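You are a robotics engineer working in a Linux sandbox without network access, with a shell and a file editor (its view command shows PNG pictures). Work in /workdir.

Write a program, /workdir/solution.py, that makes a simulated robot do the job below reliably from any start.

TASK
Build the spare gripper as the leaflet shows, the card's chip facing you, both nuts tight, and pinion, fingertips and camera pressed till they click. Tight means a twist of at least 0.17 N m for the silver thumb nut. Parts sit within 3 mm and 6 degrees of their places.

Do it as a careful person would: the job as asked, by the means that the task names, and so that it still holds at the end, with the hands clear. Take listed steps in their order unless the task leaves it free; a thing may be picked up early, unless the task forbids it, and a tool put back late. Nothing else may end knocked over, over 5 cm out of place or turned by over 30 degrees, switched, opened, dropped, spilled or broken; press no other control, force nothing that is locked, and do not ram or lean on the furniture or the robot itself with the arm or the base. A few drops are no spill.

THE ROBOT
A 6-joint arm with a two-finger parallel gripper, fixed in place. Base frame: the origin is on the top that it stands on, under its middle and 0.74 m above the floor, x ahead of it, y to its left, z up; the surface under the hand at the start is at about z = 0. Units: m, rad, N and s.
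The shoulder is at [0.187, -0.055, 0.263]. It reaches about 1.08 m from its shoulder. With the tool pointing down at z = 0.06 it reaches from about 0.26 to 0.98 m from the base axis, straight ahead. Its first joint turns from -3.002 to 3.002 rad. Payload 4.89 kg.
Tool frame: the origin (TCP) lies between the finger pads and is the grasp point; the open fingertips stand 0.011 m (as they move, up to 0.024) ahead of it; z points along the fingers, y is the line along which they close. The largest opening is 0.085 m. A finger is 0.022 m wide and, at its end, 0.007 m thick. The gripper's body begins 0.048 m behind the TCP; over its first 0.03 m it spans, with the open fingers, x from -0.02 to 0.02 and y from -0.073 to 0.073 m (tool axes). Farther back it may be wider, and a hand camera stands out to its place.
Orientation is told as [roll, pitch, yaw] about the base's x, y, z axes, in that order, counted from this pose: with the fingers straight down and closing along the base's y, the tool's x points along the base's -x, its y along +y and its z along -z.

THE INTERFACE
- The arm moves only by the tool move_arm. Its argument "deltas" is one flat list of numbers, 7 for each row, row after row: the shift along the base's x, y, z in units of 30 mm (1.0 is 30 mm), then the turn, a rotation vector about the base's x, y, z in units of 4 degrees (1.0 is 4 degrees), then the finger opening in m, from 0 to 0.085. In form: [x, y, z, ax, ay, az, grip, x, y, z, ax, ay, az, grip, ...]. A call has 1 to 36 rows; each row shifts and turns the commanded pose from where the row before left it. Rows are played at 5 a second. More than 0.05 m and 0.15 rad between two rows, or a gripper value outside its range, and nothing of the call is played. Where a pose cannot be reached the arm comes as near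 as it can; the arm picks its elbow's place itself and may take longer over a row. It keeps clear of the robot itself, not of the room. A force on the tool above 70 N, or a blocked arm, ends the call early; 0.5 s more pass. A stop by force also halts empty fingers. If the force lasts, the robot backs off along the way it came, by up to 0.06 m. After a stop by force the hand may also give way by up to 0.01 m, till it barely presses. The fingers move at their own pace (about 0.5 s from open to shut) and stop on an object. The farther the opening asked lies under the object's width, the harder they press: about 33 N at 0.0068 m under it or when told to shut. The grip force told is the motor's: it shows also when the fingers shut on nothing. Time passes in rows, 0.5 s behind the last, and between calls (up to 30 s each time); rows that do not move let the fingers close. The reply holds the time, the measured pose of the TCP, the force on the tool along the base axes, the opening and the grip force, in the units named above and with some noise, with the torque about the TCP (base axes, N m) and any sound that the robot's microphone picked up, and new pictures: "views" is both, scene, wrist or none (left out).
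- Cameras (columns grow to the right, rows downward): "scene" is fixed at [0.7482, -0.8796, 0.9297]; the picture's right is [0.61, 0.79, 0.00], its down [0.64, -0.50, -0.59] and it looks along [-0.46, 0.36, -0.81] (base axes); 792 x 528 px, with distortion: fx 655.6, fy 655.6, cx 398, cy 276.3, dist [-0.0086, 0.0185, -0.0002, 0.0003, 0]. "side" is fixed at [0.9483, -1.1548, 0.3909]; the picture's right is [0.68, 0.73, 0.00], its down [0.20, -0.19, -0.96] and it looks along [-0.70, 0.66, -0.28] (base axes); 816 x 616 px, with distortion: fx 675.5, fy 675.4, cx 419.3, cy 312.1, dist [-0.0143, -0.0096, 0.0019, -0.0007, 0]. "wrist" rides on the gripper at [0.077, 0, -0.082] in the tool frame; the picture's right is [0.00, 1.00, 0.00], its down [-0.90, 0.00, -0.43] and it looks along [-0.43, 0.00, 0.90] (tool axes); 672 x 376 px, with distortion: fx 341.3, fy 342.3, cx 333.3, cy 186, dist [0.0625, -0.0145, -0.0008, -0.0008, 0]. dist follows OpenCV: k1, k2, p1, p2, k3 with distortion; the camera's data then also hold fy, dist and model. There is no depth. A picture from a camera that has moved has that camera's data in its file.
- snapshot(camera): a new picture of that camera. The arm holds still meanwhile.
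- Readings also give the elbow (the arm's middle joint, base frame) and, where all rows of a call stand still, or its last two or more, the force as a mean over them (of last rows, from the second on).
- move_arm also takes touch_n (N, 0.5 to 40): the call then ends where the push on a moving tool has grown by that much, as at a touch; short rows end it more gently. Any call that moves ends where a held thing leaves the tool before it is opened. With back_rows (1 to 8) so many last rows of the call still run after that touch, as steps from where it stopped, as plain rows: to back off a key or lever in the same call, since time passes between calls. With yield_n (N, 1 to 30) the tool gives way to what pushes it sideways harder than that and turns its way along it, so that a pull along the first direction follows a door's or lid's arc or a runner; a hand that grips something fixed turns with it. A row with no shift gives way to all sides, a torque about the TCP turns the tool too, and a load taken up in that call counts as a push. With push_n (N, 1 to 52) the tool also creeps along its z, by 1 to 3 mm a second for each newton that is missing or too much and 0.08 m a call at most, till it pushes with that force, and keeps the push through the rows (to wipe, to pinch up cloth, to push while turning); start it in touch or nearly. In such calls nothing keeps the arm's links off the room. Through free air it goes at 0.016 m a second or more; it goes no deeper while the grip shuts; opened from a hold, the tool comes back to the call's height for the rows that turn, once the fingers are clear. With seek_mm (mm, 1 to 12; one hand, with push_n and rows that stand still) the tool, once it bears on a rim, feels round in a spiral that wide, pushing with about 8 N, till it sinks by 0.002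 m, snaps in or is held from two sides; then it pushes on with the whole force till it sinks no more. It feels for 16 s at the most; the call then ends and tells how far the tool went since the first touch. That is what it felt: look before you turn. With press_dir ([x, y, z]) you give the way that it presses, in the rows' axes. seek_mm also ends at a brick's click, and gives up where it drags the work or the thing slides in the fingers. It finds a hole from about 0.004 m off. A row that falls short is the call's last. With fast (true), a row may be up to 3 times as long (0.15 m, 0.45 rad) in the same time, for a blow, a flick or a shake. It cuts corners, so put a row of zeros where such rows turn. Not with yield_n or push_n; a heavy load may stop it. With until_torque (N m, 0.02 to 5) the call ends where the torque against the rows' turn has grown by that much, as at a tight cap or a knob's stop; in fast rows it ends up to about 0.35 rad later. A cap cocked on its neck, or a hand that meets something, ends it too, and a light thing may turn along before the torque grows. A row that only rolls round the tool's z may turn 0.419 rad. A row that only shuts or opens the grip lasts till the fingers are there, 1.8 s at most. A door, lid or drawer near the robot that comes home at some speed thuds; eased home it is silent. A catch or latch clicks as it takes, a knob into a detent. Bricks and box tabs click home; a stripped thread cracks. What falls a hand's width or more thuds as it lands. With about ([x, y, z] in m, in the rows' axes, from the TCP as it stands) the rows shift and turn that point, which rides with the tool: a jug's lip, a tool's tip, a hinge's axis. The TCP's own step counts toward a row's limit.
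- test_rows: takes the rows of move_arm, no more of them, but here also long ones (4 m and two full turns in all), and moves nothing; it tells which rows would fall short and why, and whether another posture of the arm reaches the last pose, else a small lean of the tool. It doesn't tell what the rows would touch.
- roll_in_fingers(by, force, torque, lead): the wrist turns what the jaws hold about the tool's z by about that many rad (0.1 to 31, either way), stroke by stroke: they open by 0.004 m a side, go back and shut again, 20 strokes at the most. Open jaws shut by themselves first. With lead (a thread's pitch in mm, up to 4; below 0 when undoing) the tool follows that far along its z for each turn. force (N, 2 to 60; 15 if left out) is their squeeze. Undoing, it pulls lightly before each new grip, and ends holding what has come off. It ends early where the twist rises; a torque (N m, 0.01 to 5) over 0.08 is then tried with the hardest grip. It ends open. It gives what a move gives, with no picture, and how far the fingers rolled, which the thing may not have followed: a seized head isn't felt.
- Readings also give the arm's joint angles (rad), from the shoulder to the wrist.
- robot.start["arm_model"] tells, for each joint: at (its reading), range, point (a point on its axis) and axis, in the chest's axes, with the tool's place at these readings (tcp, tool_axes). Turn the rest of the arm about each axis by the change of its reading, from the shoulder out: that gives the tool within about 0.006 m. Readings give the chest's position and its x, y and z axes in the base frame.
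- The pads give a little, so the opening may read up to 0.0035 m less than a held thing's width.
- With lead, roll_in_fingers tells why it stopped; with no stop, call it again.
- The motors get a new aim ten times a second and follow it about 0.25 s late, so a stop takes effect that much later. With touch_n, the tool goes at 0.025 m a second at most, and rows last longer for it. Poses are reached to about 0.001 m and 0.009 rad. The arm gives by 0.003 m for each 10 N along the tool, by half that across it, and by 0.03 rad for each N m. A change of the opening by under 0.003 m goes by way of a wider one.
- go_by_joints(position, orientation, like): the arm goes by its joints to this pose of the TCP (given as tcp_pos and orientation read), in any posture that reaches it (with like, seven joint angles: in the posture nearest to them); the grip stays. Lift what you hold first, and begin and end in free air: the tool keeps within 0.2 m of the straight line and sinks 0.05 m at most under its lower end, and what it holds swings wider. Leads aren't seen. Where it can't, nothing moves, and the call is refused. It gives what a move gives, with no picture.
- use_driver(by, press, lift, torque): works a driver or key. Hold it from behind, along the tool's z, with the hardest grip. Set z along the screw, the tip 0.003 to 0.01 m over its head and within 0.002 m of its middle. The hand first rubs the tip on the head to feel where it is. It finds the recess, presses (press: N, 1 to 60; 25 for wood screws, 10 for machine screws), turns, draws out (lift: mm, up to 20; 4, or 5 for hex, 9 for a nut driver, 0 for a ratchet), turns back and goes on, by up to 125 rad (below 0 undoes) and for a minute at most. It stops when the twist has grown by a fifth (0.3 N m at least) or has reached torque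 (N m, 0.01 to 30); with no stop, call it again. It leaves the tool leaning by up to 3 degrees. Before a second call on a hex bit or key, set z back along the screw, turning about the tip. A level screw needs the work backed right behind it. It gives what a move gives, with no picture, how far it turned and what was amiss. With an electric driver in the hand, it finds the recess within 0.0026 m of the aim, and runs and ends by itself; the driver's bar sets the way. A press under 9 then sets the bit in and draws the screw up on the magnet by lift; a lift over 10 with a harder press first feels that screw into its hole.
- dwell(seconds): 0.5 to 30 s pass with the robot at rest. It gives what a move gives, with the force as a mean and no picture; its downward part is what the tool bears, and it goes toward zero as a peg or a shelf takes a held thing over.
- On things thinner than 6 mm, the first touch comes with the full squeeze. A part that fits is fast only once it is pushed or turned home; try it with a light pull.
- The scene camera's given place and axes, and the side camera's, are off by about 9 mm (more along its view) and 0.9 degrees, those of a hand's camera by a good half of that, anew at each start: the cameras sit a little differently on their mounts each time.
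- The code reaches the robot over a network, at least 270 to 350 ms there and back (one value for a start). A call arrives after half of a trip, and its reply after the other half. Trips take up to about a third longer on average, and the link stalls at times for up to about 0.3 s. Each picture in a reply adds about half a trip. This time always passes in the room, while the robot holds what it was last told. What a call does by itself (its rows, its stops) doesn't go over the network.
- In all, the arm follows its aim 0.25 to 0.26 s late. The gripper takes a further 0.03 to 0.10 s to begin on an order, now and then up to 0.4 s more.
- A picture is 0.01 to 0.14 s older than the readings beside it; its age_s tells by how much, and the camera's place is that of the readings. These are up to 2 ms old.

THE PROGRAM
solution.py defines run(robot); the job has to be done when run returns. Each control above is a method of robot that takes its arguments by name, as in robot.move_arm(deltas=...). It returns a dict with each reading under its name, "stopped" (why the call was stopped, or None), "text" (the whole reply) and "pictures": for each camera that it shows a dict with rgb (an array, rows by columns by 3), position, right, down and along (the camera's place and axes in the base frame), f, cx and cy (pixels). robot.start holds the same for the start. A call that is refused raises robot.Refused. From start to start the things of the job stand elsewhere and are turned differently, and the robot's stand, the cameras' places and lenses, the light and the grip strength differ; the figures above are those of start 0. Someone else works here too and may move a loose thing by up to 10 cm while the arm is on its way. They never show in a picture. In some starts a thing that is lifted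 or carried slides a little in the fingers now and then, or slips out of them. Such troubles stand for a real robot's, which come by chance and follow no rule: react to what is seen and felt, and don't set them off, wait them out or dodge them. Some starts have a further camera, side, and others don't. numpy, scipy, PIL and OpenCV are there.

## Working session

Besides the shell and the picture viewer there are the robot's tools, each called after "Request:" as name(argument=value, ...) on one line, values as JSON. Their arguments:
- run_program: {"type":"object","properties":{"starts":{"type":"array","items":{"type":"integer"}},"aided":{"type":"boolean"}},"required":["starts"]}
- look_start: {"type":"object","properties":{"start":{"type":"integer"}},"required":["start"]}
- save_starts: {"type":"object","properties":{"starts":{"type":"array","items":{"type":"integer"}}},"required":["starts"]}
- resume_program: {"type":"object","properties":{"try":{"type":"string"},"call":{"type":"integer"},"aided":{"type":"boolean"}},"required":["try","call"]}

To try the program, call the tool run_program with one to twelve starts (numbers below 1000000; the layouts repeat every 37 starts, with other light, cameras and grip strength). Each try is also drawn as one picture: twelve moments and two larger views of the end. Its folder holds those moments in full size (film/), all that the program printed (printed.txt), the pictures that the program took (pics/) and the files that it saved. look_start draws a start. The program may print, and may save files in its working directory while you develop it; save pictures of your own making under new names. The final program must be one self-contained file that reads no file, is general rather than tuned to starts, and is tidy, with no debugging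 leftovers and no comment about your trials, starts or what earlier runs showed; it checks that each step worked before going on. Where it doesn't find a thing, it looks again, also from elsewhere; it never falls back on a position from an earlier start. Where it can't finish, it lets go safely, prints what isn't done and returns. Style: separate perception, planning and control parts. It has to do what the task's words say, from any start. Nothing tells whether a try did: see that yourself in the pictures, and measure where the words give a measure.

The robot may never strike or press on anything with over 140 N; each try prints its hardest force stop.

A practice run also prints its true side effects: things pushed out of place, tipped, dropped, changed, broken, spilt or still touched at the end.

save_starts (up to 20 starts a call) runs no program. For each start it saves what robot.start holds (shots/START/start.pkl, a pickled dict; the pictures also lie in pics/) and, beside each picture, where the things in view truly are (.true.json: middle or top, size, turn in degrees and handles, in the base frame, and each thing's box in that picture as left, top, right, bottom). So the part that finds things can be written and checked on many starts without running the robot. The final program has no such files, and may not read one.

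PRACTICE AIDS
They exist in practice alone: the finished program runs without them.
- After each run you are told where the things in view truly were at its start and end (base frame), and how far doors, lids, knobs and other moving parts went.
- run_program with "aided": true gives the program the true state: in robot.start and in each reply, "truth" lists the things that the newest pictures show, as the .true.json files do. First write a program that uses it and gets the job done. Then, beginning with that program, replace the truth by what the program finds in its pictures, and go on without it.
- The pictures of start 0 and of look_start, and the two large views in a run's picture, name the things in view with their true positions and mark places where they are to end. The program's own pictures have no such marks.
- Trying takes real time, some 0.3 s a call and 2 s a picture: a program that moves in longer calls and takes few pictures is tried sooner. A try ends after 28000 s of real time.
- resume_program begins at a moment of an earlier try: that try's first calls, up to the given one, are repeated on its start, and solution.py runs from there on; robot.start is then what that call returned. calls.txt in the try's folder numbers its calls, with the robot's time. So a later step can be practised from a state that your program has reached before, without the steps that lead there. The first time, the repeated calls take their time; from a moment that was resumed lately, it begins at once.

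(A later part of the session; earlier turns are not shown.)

```bash
cd /workdir; cat src/50_planning.py
```

```text
# ======================================================================================
# Planning: the leaflet's steps, and what is known of the bench
# ======================================================================================

@dataclass(eq=False)
class Step:
    name: str
    kind: Kind
    place: tuple  # x, y, z (mm) and yaw (degrees) in the housing's frame
    depth: float  # how far (mm) the part goes down its pin or into its socket
    fixing: str = "sits"
    reach: float = 1.0  # how near (mm) to the part's foot the fingertips may go there
    side: str = None  # the rack that the part slides with


STEPS = [
    Step("motor", MOTOR, (0, 0, 34, 0), 10, reach=11),
    Step("pinion", PINION, (0, 0, 63.5, 0), 7.5, "clicks"),
    Step("left spacer", SPACER, (0, -30, 62, 0), 31),
    Step("right spacer", SPACER, (0, 30, 62, 0), 31),
    Step("back roller", ROLLER, (-32, -35, 62, 0), 10),
    Step("front roller", ROLLER, (32, 35, 62, 0), 10),
    Step("left end stop", STOP, (0, -87, 62, 0), 10),
    Step("right end stop", STOP, (0, 87, 62, 0), 10),
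    Step("left rack", RACK, (5.5, -9.7, 62, 90), 12, side="left"),
    Step("right rack", RACK, (-5.5, 9.7, 62, -90), 12, side="right"),
    Step("cover", COVER, (0, 0, 74, 90), 19),
    Step("left nut", NUT, (0, -30, 82, 0), 11, "screws", reach=4),
    Step("right nut", NUT, (0, 30, 82, 0), 11, "screws", reach=4),
    Step("bracket", BRACKET, (56.2, 0, 34, 90), 18),
    Step("card", CARD, (-54, 0, 34, 90), 15, reach=18),
    Step("left finger", FINGER, (0, -61.6, 77, 90), 16, side="left"),
    Step("right finger", FINGER, (0, 61.6, 77, -90), 16, side="right"),
    Step("left fingertip", TIP, (0, -54.65, 136, 90), 14, "clicks", side="left"),
    Step("right fingertip", TIP, (0, 54.65, 136, 90), 14, "clicks", side="right"),
    Step("camera", CAMERA, (56.2, 0, 97, 90), 10, "clicks"),
]
THREAD_LENGTH = 6 * MM  # a nut that is set on its stud stands this far above its seat
THREAD_PITCH_MM = 1.0
NUT_TORQUE = 0.25


@dataclass
class World:
    housing: Thing = None
    done: list = field(default_factory=list)  # the names of the finished steps
    slides: dict = field(default_factory=lambda: {"left": 0.0, "right": 0.0})  # each rack's way from its place
    loose: list = field(default_factory=list)
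    leaflets: list = field(default_factory=list)

    def goal(self, step):
        """The step's part in its place, with its rack as it stands now."""
        x, y, z = np.array(step.place[:3]) * MM
        local = upright(x, y + self.slides.get(step.side, 0.0), z, step.place[3] * DEG)
        return Thing(step.kind, self.housing.frame @ local)

    def mounted(self, side=None):
        return [self.goal(step) for step in STEPS if step.name in self.done and side in (None, step.side)]

    @property
    def scenery(self):
        return [Thing(BASE_PLATE, np.eye(4))] + self.leaflets

    @property
    def things(self):
        return ([self.housing] if self.housing else []) + self.mounted() + self.loose + self.scenery

    @property
    def ceiling(self):
        """A level well over all that stands on the bench, the leaflet aside."""
        return 0.02 + max([HOUSING.shape.high[2]] + [thing.corners[:, 2].max() for thing in self.mounted() + self.loose])

    def free_spot(self):
        """The roomiest place on the bench in front of the housing."""
        grid = itertools.product(np.arange(0.0, 0.17, 0.02), np.arange(-0.24, 0.25, 0.02), (0.01,))
        spots = apply(self.housing.frame, list(grid))
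        room = np.min([thing.distance(spots) for thing in self.things], axis=0)
        return spots[np.argmax(np.minimum(room, 0.09) - 0.1 * abs(norm(spots[:, :2]) - 0.62)), :2]


# ======================================================================================
# Planning: poses that keep hand and arm clear
# ======================================================================================

HEADROOM = 0.012  # how far the hand and its load keep from what they pass
CARRY_LEVEL = 0.035  # parts are carried low, so that they don't fall far if they slip


class ArmModel:
    """The arm's joints, from the model that the robot gives."""

    GIRTHS = (0.095, 0.07, 0.06)  # the room that the forearm and the two wrist links need round their middle lines
    REARMOST = -0.105  # the least x of those lines: the robot stands with its back to a wall

    def __init__(self, start):
        model = start["arm_model"]
        real = [i for i, axis in enumerate(model["axis"]) if any(axis)]
        self.rest = np.array(model["at"])[real]
        self.limits = np.array(model["range"])[real] + (0.1, -0.1)
        self.limits[2, 0] += 0.11  # the elbow stays bent
        self.points = np.array(model["point"])[real] + start["chest position"]
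        self.axes = unit(np.array(model["axis"])[real])
        self.tool = pose(np.add(model["tcp"], start["chest position"]))
        self.tool[:3, :3] = Rotation.from_matrix(np.array(model["tool_axes"]).T).as_matrix()

    def joints_at(self, angles):
        """Points on the joints' axes, those axes, and the tool's pose."""
        moved, points, axes = np.eye(4), [], []
        for point, axis, change in zip(self.points, self.axes, angles - self.rest):
            points.append(apply(moved, point))
            axes.append(moved[:3, :3] @ axis)
            turn = pose(turn=axis * change)
            moved = moved @ shifted(turn, point - apply(turn, point))
        return np.array(points), np.array(axes), moved @ self.tool

    def angles_for(self, tool):
        """The joint angles for a tool pose, in the posture of the start and whatever their limits; or None."""
        bearings = [np.arctan2(*(frame[:2, 3] - self.points[0, :2])[::-1]) for frame in (self.tool, tool)]
        angles = self.rest.copy()
        angles[0] += wrap(bearings[1] - bearings[0])
        angles[-1] += wrap(bearings[1] - bearings[0] - yaw_of(tool) + yaw_of(self.tool))
        for _ in range(20):
            points, axes, reached = self.joints_at(angles)
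            error = np.r_[tool[:3, 3] - reached[:3, 3], turn_between(reached, tool)]
            if norm(error) < 1e-3:
                return np.r_[angles[:-1], wrap(angles[-1])]
            step = np.linalg.lstsq(np.c_[np.cross(axes, reached[:3, 3] - points), axes].T, error, rcond=None)[0]
            angles += step / max(1.0, abs(step).max() / 0.4)
        return None

    def solve(self, tool, things=()):
        """The joint angles for a tool pose. None if it is out of reach, or the arm would be too near the things."""
        angles = self.angles_for(tool)
        if angles is None or ((angles < self.limits[:, 0]) | (angles > self.limits[:, 1])).any():
            return None
        joints = self.joints_at(angles)[0][2:]
        spine = np.vstack([np.linspace(start, end, 20) for start, end in zip(joints, joints[1:])])
        girths = np.repeat(self.GIRTHS, 20)
        for thing in things:
            shape = thing.kind.shape
            if norm(spine - thing.middle).min() < shape.radius + girths.max():
                gaps = cdist(spine, apply(thing.frame, shape.surface_points)).min(1) - girths
                if gaps.min() < 0 or thing.distance(spine).min() < girths.min():
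                    return None
        return angles if spine[:, 2].min() > girths.min() and spine[:, 0].min() > self.REARMOST else None

    def spin(self, start, end):
        """The turn about the vertical that takes the hand from one pose to another within the wrist's range."""
        direct = wrap(yaw_of(end) - yaw_of(start))
        before, after = self.angles_for(start), self.angles_for(end)
        if before is None or after is None or abs(direct) + norm(end[:2, 3] - start[:2, 3]) < 0.05:
            return direct
        change = after - before
        return direct + 2 * np.pi * round((change[0] - change[-1] - direct) / (2 * np.pi))


def hand_at(tool, opening):
    return [Thing(jaws_at(round(opening / MM)), tool), Thing(PALM, tool)]


def lowest(things):
    return min(thing.corners[:, 2].min() for thing in things)


def room_between(movers, things, enough):
    """The smallest gap between two groups of things, as far as it is under what is enough."""
    least = enough
    for pair in itertools.product(movers, things):
        if norm(pair[0].middle - pair[1].middle) > pair[0].kind.shape.radius + pair[1].kind.shape.radius + least:
            continue
        for one, other in (pair, pair[::-1]):
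            shape = other.kind.shape
            points = apply(inverse(other.frame) @ one.frame, one.kind.shape.surface_points)
            near = ((points > shape.low - least) & (points < shape.high + least)).all(1)
            if near.any():
                least = min(least, float(shape.distance(points[near]).min()))
    return least


def lift_over(movers, things, margin):
    """How far one group of things must rise till nothing of another is over it, or within the margin of it."""
    lift = 0.0
    for mover, thing in itertools.product(movers, things):
        if norm((mover.middle - thing.middle)[:2]) < mover.kind.shape.radius + thing.kind.shape.radius + margin:
            for one, other, up in ((mover, thing, 1), (thing, mover, -1)):
                points = apply(inverse(other.frame) @ one.frame, one.kind.shape.sparse_points)
                lift = max(lift, other.kind.shape.way_out(points, up * other.frame[2, :3], margin))
    return lift


def overhead(tool, movers, level, things=()):
    """The pose above the tool's at which the movers that ride with it are over a level, and well over the things."""
    return raised(tool, max(level - lowest(movers), lift_over(movers, things, HEADROOM)))


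def blend(start, end, share, spin=0.0):
    """A pose on the straight way between two, turning by spin about the vertical."""
    rest = turn_between(start, upright(0, 0, 0, -spin) @ end)
    frame = upright(0, 0, 0, share * spin) @ pose(turn=share * rest) @ start
    frame[:3, 3] = start[:3, 3] + share * (end[:3, 3] - start[:3, 3])
    return frame


def course(stops, longest, softly=True):
    """The poses of a move through the stops, with short steps at its ends."""
    marks = np.cumsum([0] + [max(norm(end[:3, 3] - start[:3, 3]), 0.3 * norm(turn_between(start, end)), 1e-7)
                             for start, end in zip(stops, stops[1:])])
    poses, done = [], 0.0
    while done < marks[-1]:
        done += min(longest, 0.35 * done + 1.5 * MM, 0.5 * (marks[-1] - done) + (0.4 if softly else 4) * MM)
        place = np.interp(done, marks, np.arange(len(marks)))
        leg = min(int(place), len(stops) - 2)
        poses.append(blend(stops[leg], stops[leg + 1], place - leg))
    return poses


def crossing(model, world, start, end, above):
    """The poses by which the hand goes from over one pose to over another. above(tool) tells how high it must be."""
    spin = model.spin(start, end)
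    turn = abs(spin) + norm(turn_between(start, upright(0, 0, 0, -spin) @ end))
    shares = np.linspace(0, 1, 2 + int((norm(end[:2, 3] - start[:2, 3]) + 0.1 * turn) / HEADROOM))
    tools = [above(shifted(tool, (0, 0, -tool[2, 3]))) for share in shares for tool in [blend(start, end, share, spin)]]
    for i, tool in enumerate(tools):
        higher = (raised(tool, lift) for lift in np.arange(0, 0.2, 0.02))
        tools[i] = next((other for other in higher if model.solve(other, world.scenery) is not None), tool)
    needed = np.array([tool[2, 3] for tool in tools])
    needed[[0, -1]] = np.maximum(needed[[0, -1]], (start[2, 3], end[2, 3]))
    heights = (needed - 1.5 * HEADROOM * abs(np.subtract.outer(range(len(tools)), range(len(tools))))).max(1)
    heights = np.minimum(np.maximum.accumulate(heights), np.maximum.accumulate(heights[::-1])[::-1])
    return [raised(tool, height - tool[2, 3]) for tool, height in zip(tools, heights)]


def viewpoints(model, mount, target, distance, angles, things):
    """Free tool poses, with the given yaws and leans, at which the wrist camera looks at a point."""
    for yaw, lean in angles:
        tool = tool_pose((0, 0, 0), yaw, lean)
        for further in (0.0, 0.04, 0.08):
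            placed = shifted(tool, target - apply(tool @ mount, (0, 0, distance + further)))
            hand = hand_at(placed, WIDE_OPEN)
            if lowest(hand) > 0.03 and room_between(hand, things, 0.02) > 0.015:
                if model.solve(placed, things) is not None:
                    yield placed
                    break


# ======================================================================================
# Planning: grips, and ways to take a part from where it lies to where it should be
# ======================================================================================

WIDE_OPEN = 0.085
PAD_HALF_WIDTH = 11 * MM
PAD_ENGAGED = 19 * MM  # no more of the pads' length is used
MOST_LEAN = 61 * DEG
SET_DOWN_DROP = 6 * MM  # a part that is turned over may be let go this far above the bench
FIRM, BARE = 3 * MM, 0.7 * MM  # how far within the pads' rims a part should be, and must be


@dataclass(eq=False)
class Grip:
    kind: Kind
    width: float
    tool: np.ndarray  # in the part's frame
    contact: np.ndarray  # the middle of what the pads touch, in the part's frame
    merit: float = 0.0

    def part_at(self, tool):
        return Thing(self.kind, tool @ inverse(self.tool))

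    def pivot_at(self, tool):
        """The contact, with the tool's axes."""
        return tool @ pose(apply(inverse(self.tool), self.contact))

    def as_seen(self, tool, part):
        """The grip with the part seen so: the pads leave it free only to slide and swing in their plane."""
        planned, seen = inverse(self.tool), inverse(tool) @ part.frame
        frame = pose(turn=turn_between(planned, seen) * (0, 1, 0)) @ planned
        frame = shifted(frame, (apply(seen, self.contact) - apply(frame, self.contact)) * (1, 0, 1))
        return replace(self, tool=inverse(frame))

    def turned_round(self):
        half = upright(0, 0, 0, np.pi)
        return replace(self, tool=half @ self.tool, contact=apply(half, self.contact))


@dataclass(eq=False)
class Pinch:
    """Two opposite sides of a part that the pads can hold (in mm and degrees)."""
    kind: Kind
    width: float
    breadth: float  # 0 for a round side
    heights: tuple
    yaw: float = 0  # the pads close along the part's y, turned by this
    middle: tuple = (0, 0)
    on_a_shoulder: bool = False  # the part is wider below these sides
    merit: float = 0.0

    @cached_property
    def patch(self):
        """Points midway between the two sides."""
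        across = np.linspace(-0.5, 0.5, 1 + 2 * round(self.breadth / 2)) * self.breadth
        grid = itertools.product(across, (0,), np.linspace(*self.heights, 24))
        return apply(upright(*self.middle, 0, self.yaw * DEG), list(grid)) * MM

    def attitudes(self):
        """The tool's axes, in the part's frame, for pads that come from all round."""
        flips = (0, 180) if self.kind.period > np.pi else (0,)
        leans = range(-70, 71, 10) if self.on_a_shoulder else range(-180, 180, 10)
        return [tool_pose((0, 0, 0), (self.yaw + flip) * DEG, lean * DEG) for flip in flips for lean in leans]

    def grips(self, attitude, floors, least_hold):
        """Grips with these axes whose fingertips stay above the floors (planes in the part's frame)."""
        axes, middle, width = attitude[:3, :3], self.patch.mean(0), self.width * MM
        across, _, along = ((self.patch - middle) @ axes).T
        floors = np.array(floors + [(0, 0, 1, -(self.heights[0] + 1) * MM)] * self.on_a_shoulder)
        rim = np.array(list(itertools.product((-PAD_HALF_WIDTH, PAD_HALF_WIDTH), (-1, 1), (0,))))
        rim[:, 1] *= width / 2 + 10 * MM
        for aside in np.array([0, -3, 3, -6, 6, -10, 10, -15, 15]) * MM:
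            inside = PAD_HALF_WIDTH - abs(across - aside)
            if inside.max() < least_hold:
                continue
            heights = (middle + (rim + (aside, 0, 0)) @ axes.T) @ floors[:, :3].T + floors[:, 3]
            deepest = min(along[inside > 0].min() + PAD_ENGAGED, (heights / -(floors[:, :3] @ axes[:, 2])).min())
            for tip in deepest - np.array([0, 3.5, 8]) * MM:
                holds = np.minimum(inside, tip - along)
                if holds.max() >= least_hold:
                    tool = shifted(attitude, middle + axes @ (aside, 0, tip - fingertip_lead(width)))
                    merit = self.merit + (holds.max() - 0.3 * abs(aside) - 0.4 * (deepest - tip)) / (10 * MM)
                    yield Grip(self.kind, width, tool, self.patch[holds > 0].mean(0), merit)


PINCHES = [
    Pinch(MOTOR, 24.6, 0, (0, 27.5)),
    Pinch(PINION, 23.5, 0, (0, 8.9)),
    Pinch(SPACER, 13.7, 0, (0, 11.4)),
    Pinch(ROLLER, 15.6, 0, (0, 8.3)),
    Pinch(STOP, 13.85, 0, (0, 13.2)),
    Pinch(RACK, 11.6, 11.3, (14.6, 30.6), 90, (-56.9, 5.5), on_a_shoulder=True),
    Pinch(RACK, 34.4, 19.85, (0, 14.6), 0, (-57, -0.2), merit=-0.4),
    Pinch(RACK, 9.65, 30, (0, 9.6), 0, (-8, -12.6), merit=-0.6),
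    Pinch(COVER, 55.7, 60, (0, 7.7)),
    Pinch(NUT, 23.9, 0, (6.6, 16.8)),
    Pinch(BRACKET, 17, 27.5, (59.2, 63.4)),
    Pinch(BRACKET, 27.5, 17, (59.2, 63.4), 90, merit=-0.3),
    Pinch(BRACKET, 7.8, 19.7, (25, 58), merit=-1.2),
    Pinch(BRACKET, 19.7, 7.8, (25, 58), 90, merit=-1.2),
    Pinch(CARD, 35.8, 1.6, (0, 45.7), 90),
    Pinch(FINGER, 19.5, 16, (35, 59.35), 0, (5, 0)),
    Pinch(FINGER, 7.6, 13.4, (59.35, 72.6), 90, (6.95, 0), on_a_shoulder=True, merit=-0.1),
    Pinch(TIP, 15.7, 21.9, (0, 23.15), 90),
    Pinch(TIP, 21.9, 15.7, (0, 23.15), merit=-0.1),
    Pinch(CAMERA, 23.4, 40.3, (0, 27)),
    Pinch(CAMERA, 41.6, 23.4, (10.6, 27), 90, merit=-0.3),
]


def symmetries(kind, round_step=15 * DEG):
    """The turns that leave a thing as it was."""
    turns = [upright(0, 0, 0, yaw) for yaw in np.arange(0, 2 * np.pi - 0.01, kind.period or round_step)]
    over = pose((0, 0, kind.shape.high[2]), (np.pi, 0, 0))
    return turns + [turn @ over for turn in turns if kind.reversible]


@dataclass(eq=False)
class Site:
    """Where a part lies or is to be put: the poses that count as the same, and how low the fingertips may go."""
    part: Thing
    frames: np.ndarray
    floor: float
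    step: Step = None  # the step whose place this is

    def frames_for(self, attitude):
        """The poses at which a tool with these axes in the part's frame comes from above and closes level."""
        tools = self.frames @ attitude
        rolls = np.where(-tools[:, 2, 2] > np.cos(MOST_LEAN), abs(tools[:, 2, 1]), 1.0)
        return list(self.frames[rolls < min(rolls.min() + 0.02, 0.45)])

    def floor_in(self, frame):
        return frame[2] - (0, 0, 0, self.floor)


def site_of(part):
    thickness = np.ptp(part.corners[:, 2])
    floor = max(0.0, lowest([part])) + min(MM, 0.2 * thickness - MM)
    return Site(part, part.frame @ np.array(symmetries(part.kind)), floor)


def targets(world, step):
    """Where a part for the step may be put: its place, else a free spot, as nearly upright as can be."""
    kind, goal = step.kind, world.goal(step)
    yield Site(goal, goal.frame @ np.array(symmetries(kind)), goal.frame[2, 3] + step.reach * MM, step)
    for rest in sorted(kind.rests, key=slant_of)[0 if kind.stands else 1:]:
        centred = shifted(rest, (0, 0, SET_DOWN_DROP) - apply(rest, kind.shape.middle) * (1, 1, 0))
        spot = world.free_spot()
        frames = np.array([upright(*spot, 0, yaw) @ centred @ turn
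                           for yaw in np.arange(0, 360, 30) * DEG for turn in symmetries(kind, np.pi)])
        yield Site(Thing(kind, frames[0]), frames, 2 * MM)


@dataclass(eq=False)
class Stance:
    """The hand at a part, before it closes or after it has opened."""
    site: Site
    part: Thing
    grip: Grip
    opening: float
    merit: float

    @property
    def tool(self):
        return self.part.frame @ self.grip.tool


PICK_GAPS, PUT_GAPS = (6 * MM, 3.5 * MM), (2.5 * MM,)
BEST_STANCE = 0.5


def reachable(model, world, site, grip):
    """The site's poses at which the arm can come down with this grip, each with a merit for the wrist's slack."""
    things, ceiling = world.things, world.ceiling
    for frame in site.frames_for(grip.tool):
        tool = frame @ grip.tool
        angles = model.solve(tool, things)
        high = overhead(tool, hand_at(tool, grip.width), ceiling)
        if angles is not None and model.solve(high, world.scenery) is not None:
            yield frame, -0.02 * angles[-1] ** 2


def stances(world, site, frames, grip, gaps):
    """The ways to put the hand round the part at these poses without touching anything, the best first."""
    others = site.part.apart_from(world.things)
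    enough = gaps[0] + 2 * MM
    found = []
    for (frame, slack), gap in itertools.product(frames, gaps):
        tool, opening = frame @ grip.tool, grip.width + 2 * gap
        jaws, palm = hand_at(tool, opening)
        if lowest([jaws]) < -MM or lowest([palm]) < 5 * MM:
            continue
        room = room_between([jaws, palm], others, min(enough, gap + 2 * MM))
        part = site.part.at(frame)
        if room > 0.3 * MM and lift_over([jaws, palm], others + [part], 0.0) == 0:
            found.append(Stance(site, part, grip, opening, BEST_STANCE * np.sqrt(room / enough) + slack))
    return sorted(found, key=lambda stance: -stance.merit)


def best_first(entries):
    """Yields results by merit. An entry is (merit, result), or (highest merit, function giving more entries)."""
    queue, order = [], itertools.count()
    while True:
        for merit, item in entries:
            heapq.heappush(queue, (-merit, next(order), item))
        if not queue:
            return
        item = heapq.heappop(queue)[2]
        entries = item() if callable(item) else ()
        if not callable(item):
            yield item


def transfers(model, world, parts, target, least_hold):
    """Stances for picking up one of the parts so that it can be put at the target, the best first."""
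    def with_grip(source, picks, puts, grip, merit):
        if room_between(hand_at(grip.tool, grip.width + 3 * MM), [Thing(grip.kind, np.eye(4))], MM) < 0.3 * MM:
            return []
        return [(merit + put.merit + pick.merit, pick) for put in stances(world, target, puts, grip, PUT_GAPS)[:1]
                for pick in stances(world, source, picks, grip, PICK_GAPS)[:4]]

    def with_attitude(source, grips, cost):
        picks = list(reachable(model, world, source, grips[0]))
        puts = list(reachable(model, world, target, grips[0])) if picks else []
        if not puts:
            return []
        best = 2 * BEST_STANCE + sum(max(slack for _, slack in frames) for frames in (picks, puts))
        return [(grip.merit - cost + best, partial(with_grip, source, picks, puts, grip, grip.merit - cost))
                for grip in grips[:10]]

    entries = []
    for source, pinch in itertools.product(map(site_of, parts), PINCHES):
        for attitude in pinch.attitudes() if pinch.kind is source.part.kind else ():
            ends = [(site, frame) for site in (source, target) for frame in site.frames_for(attitude)[:1]]
            floors = [site.floor_in(frame) for site, frame in ends]
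            grips = list(pinch.grips(attitude, floors, least_hold)) if len(ends) == 2 else []
            if grips:
                grips.sort(key=lambda grip: -grip.merit)
                leans = np.array([lean_of(frame @ attitude) for _, frame in ends])
                cost = (leans + leans ** 2).sum()
                entries.append((grips[0].merit - cost + 2 * BEST_STANCE, partial(with_attitude, source, grips, cost)))
    return best_first(entries)


def picks_for(model, world, step):
    """Stances for picking up a part for the step: straight for its place if that can be, else for a free spot."""
    parts = [thing for thing in world.loose if thing.kind is step.kind]
    for least_hold in (FIRM, BARE) if step.kind.stands else (BARE,):
        for target in targets(world, step):
            yield from transfers(model, world, parts, target, least_hold)


def puts_for(model, world, sites, grip):
    """Stances for putting a held part down at the first of the sites that allows it."""
    for site in sites:
        yield from stances(world, site, list(reachable(model, world, site, grip)), grip, PUT_GAPS)[:4]
```

```bash
cd /workdir; cat src/60_arm.py src/65_lookout.py
```

```text
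# ======================================================================================
# Control: the arm
# ======================================================================================

GIVE = np.array([0.15, 0.15, 0.3]) * MM  # how far each newton bends the downward tool aside


class Trouble(Exception):
    """The job can't be finished."""


class Hindered(Exception):
    """A move didn't get through, or a grip didn't take; it may be tried anew."""


class Lost(Exception):
    """A part is no longer where it was known to be; it should be near this place."""

    def __init__(self, place):
        self.place = np.array(place)


class Arm:
    """Moves the arm by rows, and keeps track of the pose that those rows have commanded."""

    def __init__(self, robot, world):
        self.robot, self.world = robot, world
        self.reply = robot.start
        self.model = ArmModel(robot.start)
        self.aim = self.tool
        self.doubt = 1.0
        self.asked_opening = WIDE_OPEN
        self.held = None  # the grip on the part in the hand
        self.wary = False  # a move has been stopped, so loads are carried high
        self.fastened = False  # a nut was felt to get tight, or a catch heard to take and not to come loose

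    @property
    def tool(self):
        turn = Rotation.from_euler("xyz", self.reply["orientation"]).as_rotvec()
        return pose(self.reply["tcp_pos"], turn) @ FINGERS_DOWN

    @property
    def opening(self):
        return self.reply["opening"]

    @property
    def force(self):
        return np.array(self.reply.get("mean force", self.reply["force"]))

    @property
    def stop(self):
        """Why the last call ended early, if it did."""
        return self.reply["stopped"] or ("a pose was out of reach" if "out of reach" in self.reply["text"] else "")

    @property
    def part(self):
        return self.held.part_at(self.tool)

    def carried(self, tool):
        """The hand, and what it holds, at a pose."""
        if self.held:
            return hand_at(tool, self.held.width) + [self.held.part_at(tool)]
        return hand_at(tool, self.asked_opening)

    def _call(self, control, **arguments):
        try:
            self.reply = control(**arguments)
        except self.robot.Refused as refusal:
            raise Hindered(refusal) from None
        trace_reply(self.reply)  # DEV
        for line in self.reply["text"].splitlines():
            for sound in re.findall("snap|pop", line) if line.startswith("heard") else ():
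                self.fastened = sound == "snap"

    def _deltas(self, poses):
        rows = [[*(end[:3, 3] - start[:3, 3]) / 0.03, *turn_between(start, end) / (4 * DEG), self.asked_opening]
                for start, end in zip([self.aim] + poses, poses)]
        return [float(number) for row in rows for number in row]

    def _track(self):
        """Brings the aim toward what the readings tell of it; they lie about half a millimetre apart."""
        load = self.force if norm(self.force) > 2.5 else np.zeros(3)
        error = self.tool[:3, 3] - GIVE * load - self.aim[:3, 3]
        gain = 1.0 if norm(error) > 3 * MM else self.doubt / (self.doubt + 1)
        self.doubt = min(1.0, self.doubt * (1 - gain) + 0.15) if gain < 1 else 1.0
        self.aim = shifted(self.aim, gain * error)
        if norm(turn_between(self.aim, self.tool)) > 0.015:
            self.aim[:3, :3] = self.tool[:3, :3]

    def play(self, poses, still=0, picture=False, **options):
        """Runs through the poses, then stands for some rows. True if nothing stopped the arm."""
        poses = list(poses)
        poses += [poses[-1] if poses else self.aim] * (still + picture)
        while poses:
            batch, poses = poses[:36], poses[36:]
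            views = "wrist" if picture and not poses else "none"
            self._call(self.robot.move_arm, deltas=self._deltas(batch), views=views, **options)
            self.aim = batch[-1]
            if self.stop or "push_n" in options:
                self.doubt = 1e3
                break
        self._track()
        if self.held and (self.opening < 0.3 * self.held.width or "left the tool" in self.stop):
            place, self.held = self.part.middle, None
            raise Lost(place)
        return not self.stop

    @property
    def stride(self):
        return 0.025 if self.held else 0.04

    def move(self, target, **options):
        return self.play(course([self.aim, target], 5 * MM if "touch_n" in options else self.stride), **options)

    def above(self, tool):
        """The pose over this one at which the hand is clear: with a load just so, else over everything."""
        if self.held and not self.wary:
            return overhead(tool, self.carried(tool), CARRY_LEVEL, self.world.things)
        return overhead(tool, self.carried(tool), self.world.ceiling, self.world.scenery)

    def rise(self, **options):
        if not self.move(self.above(self.aim), **options):
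            raise Hindered(self.stop)

    def can_travel(self, target):
        """Asks the robot whether it could travel to the pose, and rise again a little nearer to its base."""
        across = crossing(self.model, self.world, self.aim, target, self.above)
        down = [blend(across[-1], target, share) for share in np.linspace(0, 1, 9)]
        inward = -5 * MM * unit(target[:3, 3] * (1, 1, 0))
        poses = across[::1 + len(across) // 16] + down + [shifted(tool, inward) for tool in down[::-1]]
        try:
            return "fall short" not in self.robot.test_rows(deltas=self._deltas(poses))["text"]
        except self.robot.Refused:
            return False

    def travel(self, target, opening=None, **options):
        """Up, across and down to the target; empty fingers take the given opening once they are clear."""
        if opening is not None and self.above(self.aim)[2, 3] > self.aim[2, 3] + 0.01:
            self.rise()
        self.asked_opening = self.asked_opening if opening is None else opening
        across = crossing(self.model, self.world, self.aim, target, self.above)
        poses = [step for stops in ([self.aim, across[0]], across, [across[-1], target])
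                 for step in course(stops, self.stride, softly=abs(stops[-1] - target).max() < 0.01)]
        if not self.play(poses, **options):
            raise Hindered(self.stop)

    def settle(self, target, point=(0, 0, 0), within=0.35 * MM):
        """Small moves till a point that rides with the tool is where the target would have it."""
        for _ in range(4):
            error = apply(target, point) - apply(self.tool, point)
            if norm(error[:2]) < within and abs(error[2]) < 0.7 * MM:
                break
            if not self.play([shifted(self.aim, 0.75 * error)], touch_n=6):
                break

    def set_opening(self, opening, **options):
        self.asked_opening = float(np.clip(opening, 0.0, WIDE_OPEN))
        self.play([], still=3, **options)

    def let_go(self, gap):
        self.held = None
        self.set_opening(self.opening + 2 * gap)

    def lower(self, way, force):
        """Goes slowly down till it touches. True if it did."""
        return not self.play([raised(self.aim, -drop) for drop in np.arange(2 * MM, way + MM, 2 * MM)], touch_n=force)

    def push(self, force, rows=5, **options):
        """Pushes downward. Returns how far the tool sank."""
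        before = self.tool[2, 3]
        self.play([], still=rows, push_n=force, press_dir=[0.0, 0.0, -1.0], **options)
        return before - self.tool[2, 3]

    def ease(self):
        """Takes the load off the tool without moving what it holds."""
        self.play([], still=3)
        for _ in range(4):
            if norm(self.force) < 1.8:
                break
            self.play([shifted(self.aim, 0.9 * GIVE * self.force)], still=3)

    def screw(self, angle, torque, pitch_mm):
        """Turns what lies between the fingers along its thread, at most till the twist rises to the torque."""
        self._call(self.robot.roll_in_fingers, by=angle, force=15, torque=torque, lead=pitch_mm)
        self.asked_opening = min(WIDE_OPEN, self.opening)
        self.doubt = 1e3
        self._track()
        self.fastened = angle > 0 and "rose to the torque" in self.stop

    def picture(self):
        """The wrist camera's picture of this moment."""
        if "wrist" not in (self.reply.get("pictures") or {}):
            self.play([], picture=True)
        return self.reply["pictures"]["wrist"]


# ======================================================================================
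# Control: taking the wrist camera to where it can see
# ======================================================================================

LOOSE = {COVER: 1, HOLDER: 1, FINGER: 2, MOTOR: 1, PINION: 1, SPACER: 2, STOP: 2, CAMERA: 1, TIP: 2, RACK: 2,
         NUT: 2, ROLLER: 2}
WORK_RADIUS = 0.5  # the kit lies this near to the housing
LEDGES = (5, 34, 48, 62, 72, 82)  # the heights (mm) at which a fallen part can come to lie on the housing
PLUMB = 25.5 * DEG  # with the tool leaning so, the wrist camera looks straight down
DOWNWARD = [(yaw * DEG, lean) for lean in (PLUMB, PLUMB / 2, 0) for yaw in (0, -180, -90)]
ASLANT = [(yaw * DEG, lean) for lean in (0, PLUMB / 2) for yaw in (-90, -180, 0)]
# Points in the housing's frame from over which the whole work area is seen, and others between them.
STATIONS = [(-0.08, -0.28), (0.13, -0.33), (0.13, -0.11), (0.13, 0.11), (0.13, 0.33), (-0.04, 0.2)]
FURTHER_STATIONS = [(-0.08, 0.12), (0.03, 0.3), (0.12, 0.2), (0.16, 0), (0.1, -0.22), (0.03, -0.4), (-0.08, -0.15)]


class Lookout:
    """Takes pictures from fitting places, and tells the world what they show."""

    def __init__(self, arm, world, start):
        self.arm, self.world = arm, world
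        scene = View(start["pictures"]["scene"])
        self.bench_middle = scene.points_at(scene.centre, 0.0)[0]
        self.mount = inverse(arm.tool) @ View(start["pictures"]["wrist"]).told
        self.correction = np.eye(4)

    @property
    def work_area(self):
        return Zone(self.world.housing.middle, WORK_RADIUS)

    def look(self):
        picture = self.arm.picture()
        return View(picture, hand_at(self.arm.tool, self.arm.opening)[:1], self.correction)

    def look_at(self, target, distance, angles):
        """A list of one view of a point, with the first of the yaws and leans that the arm can take; or of none."""
        for tool in viewpoints(self.arm.model, self.mount, np.array(target), distance, angles, self.world.things):
            if self.arm.can_travel(tool):
                self.arm.travel(tool, WIDE_OPEN, picture=True)
                return [self.look()]
        return []

    def look_round(self, target, distance=0.19, leans=(-15 * DEG, 0, 15 * DEG)):
        """Views of a point from three sides, the side that is nearest for the wrist first."""
        sides = np.array([30, -80, -190]) * DEG + np.arctan2(target[1], target[0]) + 67 * DEG
        backward = self.arm.model.spin(self.arm.aim, tool_pose(self.arm.aim[:3, 3], sides[1])) > 0
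        return [view for side in (sides[::-1] if backward else sides) for view in self.look_at(
            target, distance, [(side + off * DEG, lean) for lean in leans for off in (0, -25, 25)])]

    def look_over(self, stations, angles):
        return [view for x, y in stations
                for view in self.look_at(apply(self.world.housing.frame, (x, y, 0)), 0.34, angles)]

    def calibrate(self, housing, views, reaches):
        """Fits the housing, and with it how the wrist camera really sits on its mount."""
        housing = fit(housing, views, self.world.loose, camera_freedom=CAMERA_PLAY, reaches=reaches)
        self.correction = inverse(views[0].told) @ views[0].camera
        return housing

    def find_housing(self):
        """Finds the housing, and returns views from all round it."""
        for shift in ((0, 0), (0, 0.25), (0, -0.25), (0.2, 0), (-0.15, 0), (0.1, 0.1), (0.1, -0.1)):
            views = self.look_at(self.bench_middle + (*shift, 0), 0.48, DOWNWARD)
            found = detect(HOUSING, views, [], Zone(self.bench_middle, 1.0), least=0.3)
            if not found:
                continue
            housing = self.calibrate(found[0], views, (6, 4, 3, 2))
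            for yaw, aside in ((0, -0.07), (0, 0.07), (-60, 0), (-120, 0), (-180, 0.05), (-240, 0)):
                views += self.look_at(apply(housing.frame, (0, aside, 0.055)), 0.215, [(yaw * DEG, 0)])
                housing = self.calibrate(housing, views, (25, 6, 3, 2))
            ways = [fit(housing.at(housing.frame @ upright(0, 0, 0, yaw)), views, reaches=(2,)) for yaw in (0, np.pi)]
            housing = self.calibrate(likeliest(ways, views), views, (3, 2, 1.5))
            trace("housing", housing.frame[:3, 3] / MM, yaw_of(housing.frame) / MM, [support(housing, [v]) for v in views])  # DEV
            if len(views) > 3 and support(housing, views) > 0.5:
                self.world.housing = housing
                return views
            self.correction = np.eye(4)
        raise Trouble("the housing was not found")

    def survey(self):
        """Finds the housing, the leaflet and the loose parts."""
        world = self.world
        near = self.find_housing()
        views = self.look_at(apply(world.housing.frame, (-0.17, -0.03, 0)), 0.5, DOWNWARD)
        world.leaflets = find_leaflet(views, world.housing)
        views += self.look_over(STATIONS, DOWNWARD)
        world.housing = self.calibrate(world.housing, near + views, (6, 4, 3, 2, 1.5, 1.5))
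        world.leaflets = find_leaflet(views, world.housing) or world.leaflets
        if not self.find_parts(views):
            trace("SECOND ROUND", [t.kind.name[:4] for t in world.loose])  # DEV
            views += self.look_over(FURTHER_STATIONS, ASLANT)
            self.find_parts(views)
        trace("survey", world.housing.frame[:2, 3] / MM, yaw_of(world.housing.frame) / MM, len(world.loose), [f"{t.kind.name[:4]}{support(t, views, world.things):.2f}" for t in world.loose + world.leaflets])  # DEV
        for view in near: keep("housing", view, [world.housing])  # DEV
        for view in views: keep("survey", view, world.things)  # DEV

    def find_parts(self, views):
        """Adds the parts that are still missing from the world. True if none is missing now."""
        world, complete = self.world, True
        for kind, count in LOOSE.items():
            missing = count - sum(thing.kind is kind for thing in world.loose)
            found = detect(kind, views, world.things, self.work_area, missing) if missing else []
            complete &= len(found) == missing
            world.loose += filled_holder(found[0], views, world.things) if found and kind is HOLDER else found
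        return complete

    def search(self, kind, place):
        """Looks for a part that is not among the known ones, near a place first, and adds it to the world."""
        spot = np.array([place[0], place[1], 0.005])
        near = Zone(spot, 0.2)
        if not ((kind in SLOTS and self.find_in_holder(kind))
                or self.find_on_bench(kind, self.look_at(spot, 0.3, DOWNWARD), near)
                or self.find_on_bench(kind, self.look_round(spot, 0.24), near)
                or self.find_on_bench(kind, self.look_over(STATIONS, DOWNWARD), self.work_area)
                or self.find_askew(kind, spot)
                or self.find_on_bench(kind, self.look_over(FURTHER_STATIONS, ASLANT), self.work_area)
                or self.find_askew(kind, self.world.housing.middle)):
            raise Trouble(f"the {kind.name} was not found")

    def find_on_bench(self, kind, views, zone):
        """Adds a part to the world that the views show lying on the bench, in a zone. False if there is none."""
        self.review(views, Zone(zone.middle, 0.13))
        for view in views: keep("search", view, [Thing(kind, pose(zone.middle))], self.world.things)  # DEV
        return any(map(self.examine, detect(kind, views, self.world.things, zone, 2, kind.rests, least=0.4)))

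    def find_askew(self, kind, place):
        """Adds a part to the world that lies on or against something near a place. False if there is none."""
        known = self.world.things
        views = self.look_round(np.array([place[0], place[1], 0.05]), 0.22)
        rests = [raised(rest, level * MM) for level in LEDGES for rest in kind.rests]
        found = detect(kind, views, known, Zone(place, 0.12), 1, rests, least=0.45, askew=True)
        self.world.loose += [righted(part, views, known) for part in found]
        trace("  ASKEW", kind.name, [(t.middle / MM, t.frame[2, :3], support(t, views, known)) for t in found])  # DEV
        for view in views: keep("askew", view, found or [Thing(kind, pose(place))], known)  # DEV
        return bool(found)

    def review(self, views, zone):
        """Takes a closer look at the loose parts in a zone that the views don't show where they were."""
        world = self.world
        for part in [thing for thing in world.loose if zone.holds(thing.middle) and thing.kind not in (HOLDER, *SLOTS)]:
            if support(fit(part, views, world.things), views, world.things, unseen=1.0) < 0.25:
                trace("  REVIEW", part.kind.name, part.middle / MM)  # DEV
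                world.loose.remove(part)
                self.examine(part, 0.12)

    def find_in_holder(self, kind):
        """Adds the card or the bracket to the world if it stands in the holder, which may have been moved."""
        world = self.world
        holder = next((thing for thing in world.loose if thing.kind is HOLDER), None)
        place = (holder or world.housing).middle
        views = self.look_round(place + (0, 0, 0.02)) if holder else []
        if holder is None or support(fit(holder, views, world.things), views, world.things) < 0.4:
            inmates = [thing for thing in world.loose if holder and thing.kind in SLOTS and overlap(thing, holder)]
            world.loose = [thing for thing in world.loose if thing is not holder and thing not in inmates]
            self.search(HOLDER, place)
            holder = world.loose[-1]
            world.loose += [in_slot(holder, inmate.kind) for inmate in inmates]
            views = self.look_round(holder.middle + (0, 0, 0.02))
        part = refit(in_slot(holder, kind), views, world.things)
        trace("  in holder", kind.name, support(part, views, world.things))  # DEV
        for view in views: keep("holder", view, [part], world.things)  # DEV
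        if support(part, views, world.things) < 0.35:
            return False
        world.loose.append(part)
        return True

    def examine(self, guess, radius=0.03):
        """Adds a part to the world as close views from all round show it. False if they don't bear it out."""
        known = self.world.things
        views = self.look_round(guess.middle)
        found = detect(guess.kind, views, known, Zone(guess.middle, radius), 1, guess.kind.rests, least=0.45)
        self.world.loose += [righted(part, views, known) for part in found]
        trace("  examine", guess.kind.name, guess.middle / MM, guess.frame[2, :3], [(t.middle / MM, t.frame[2, :3], support(t, views, known)) for t in found])  # DEV
        for view in views: keep("examine", view, found or [guess], known)  # DEV
        return bool(found)
```

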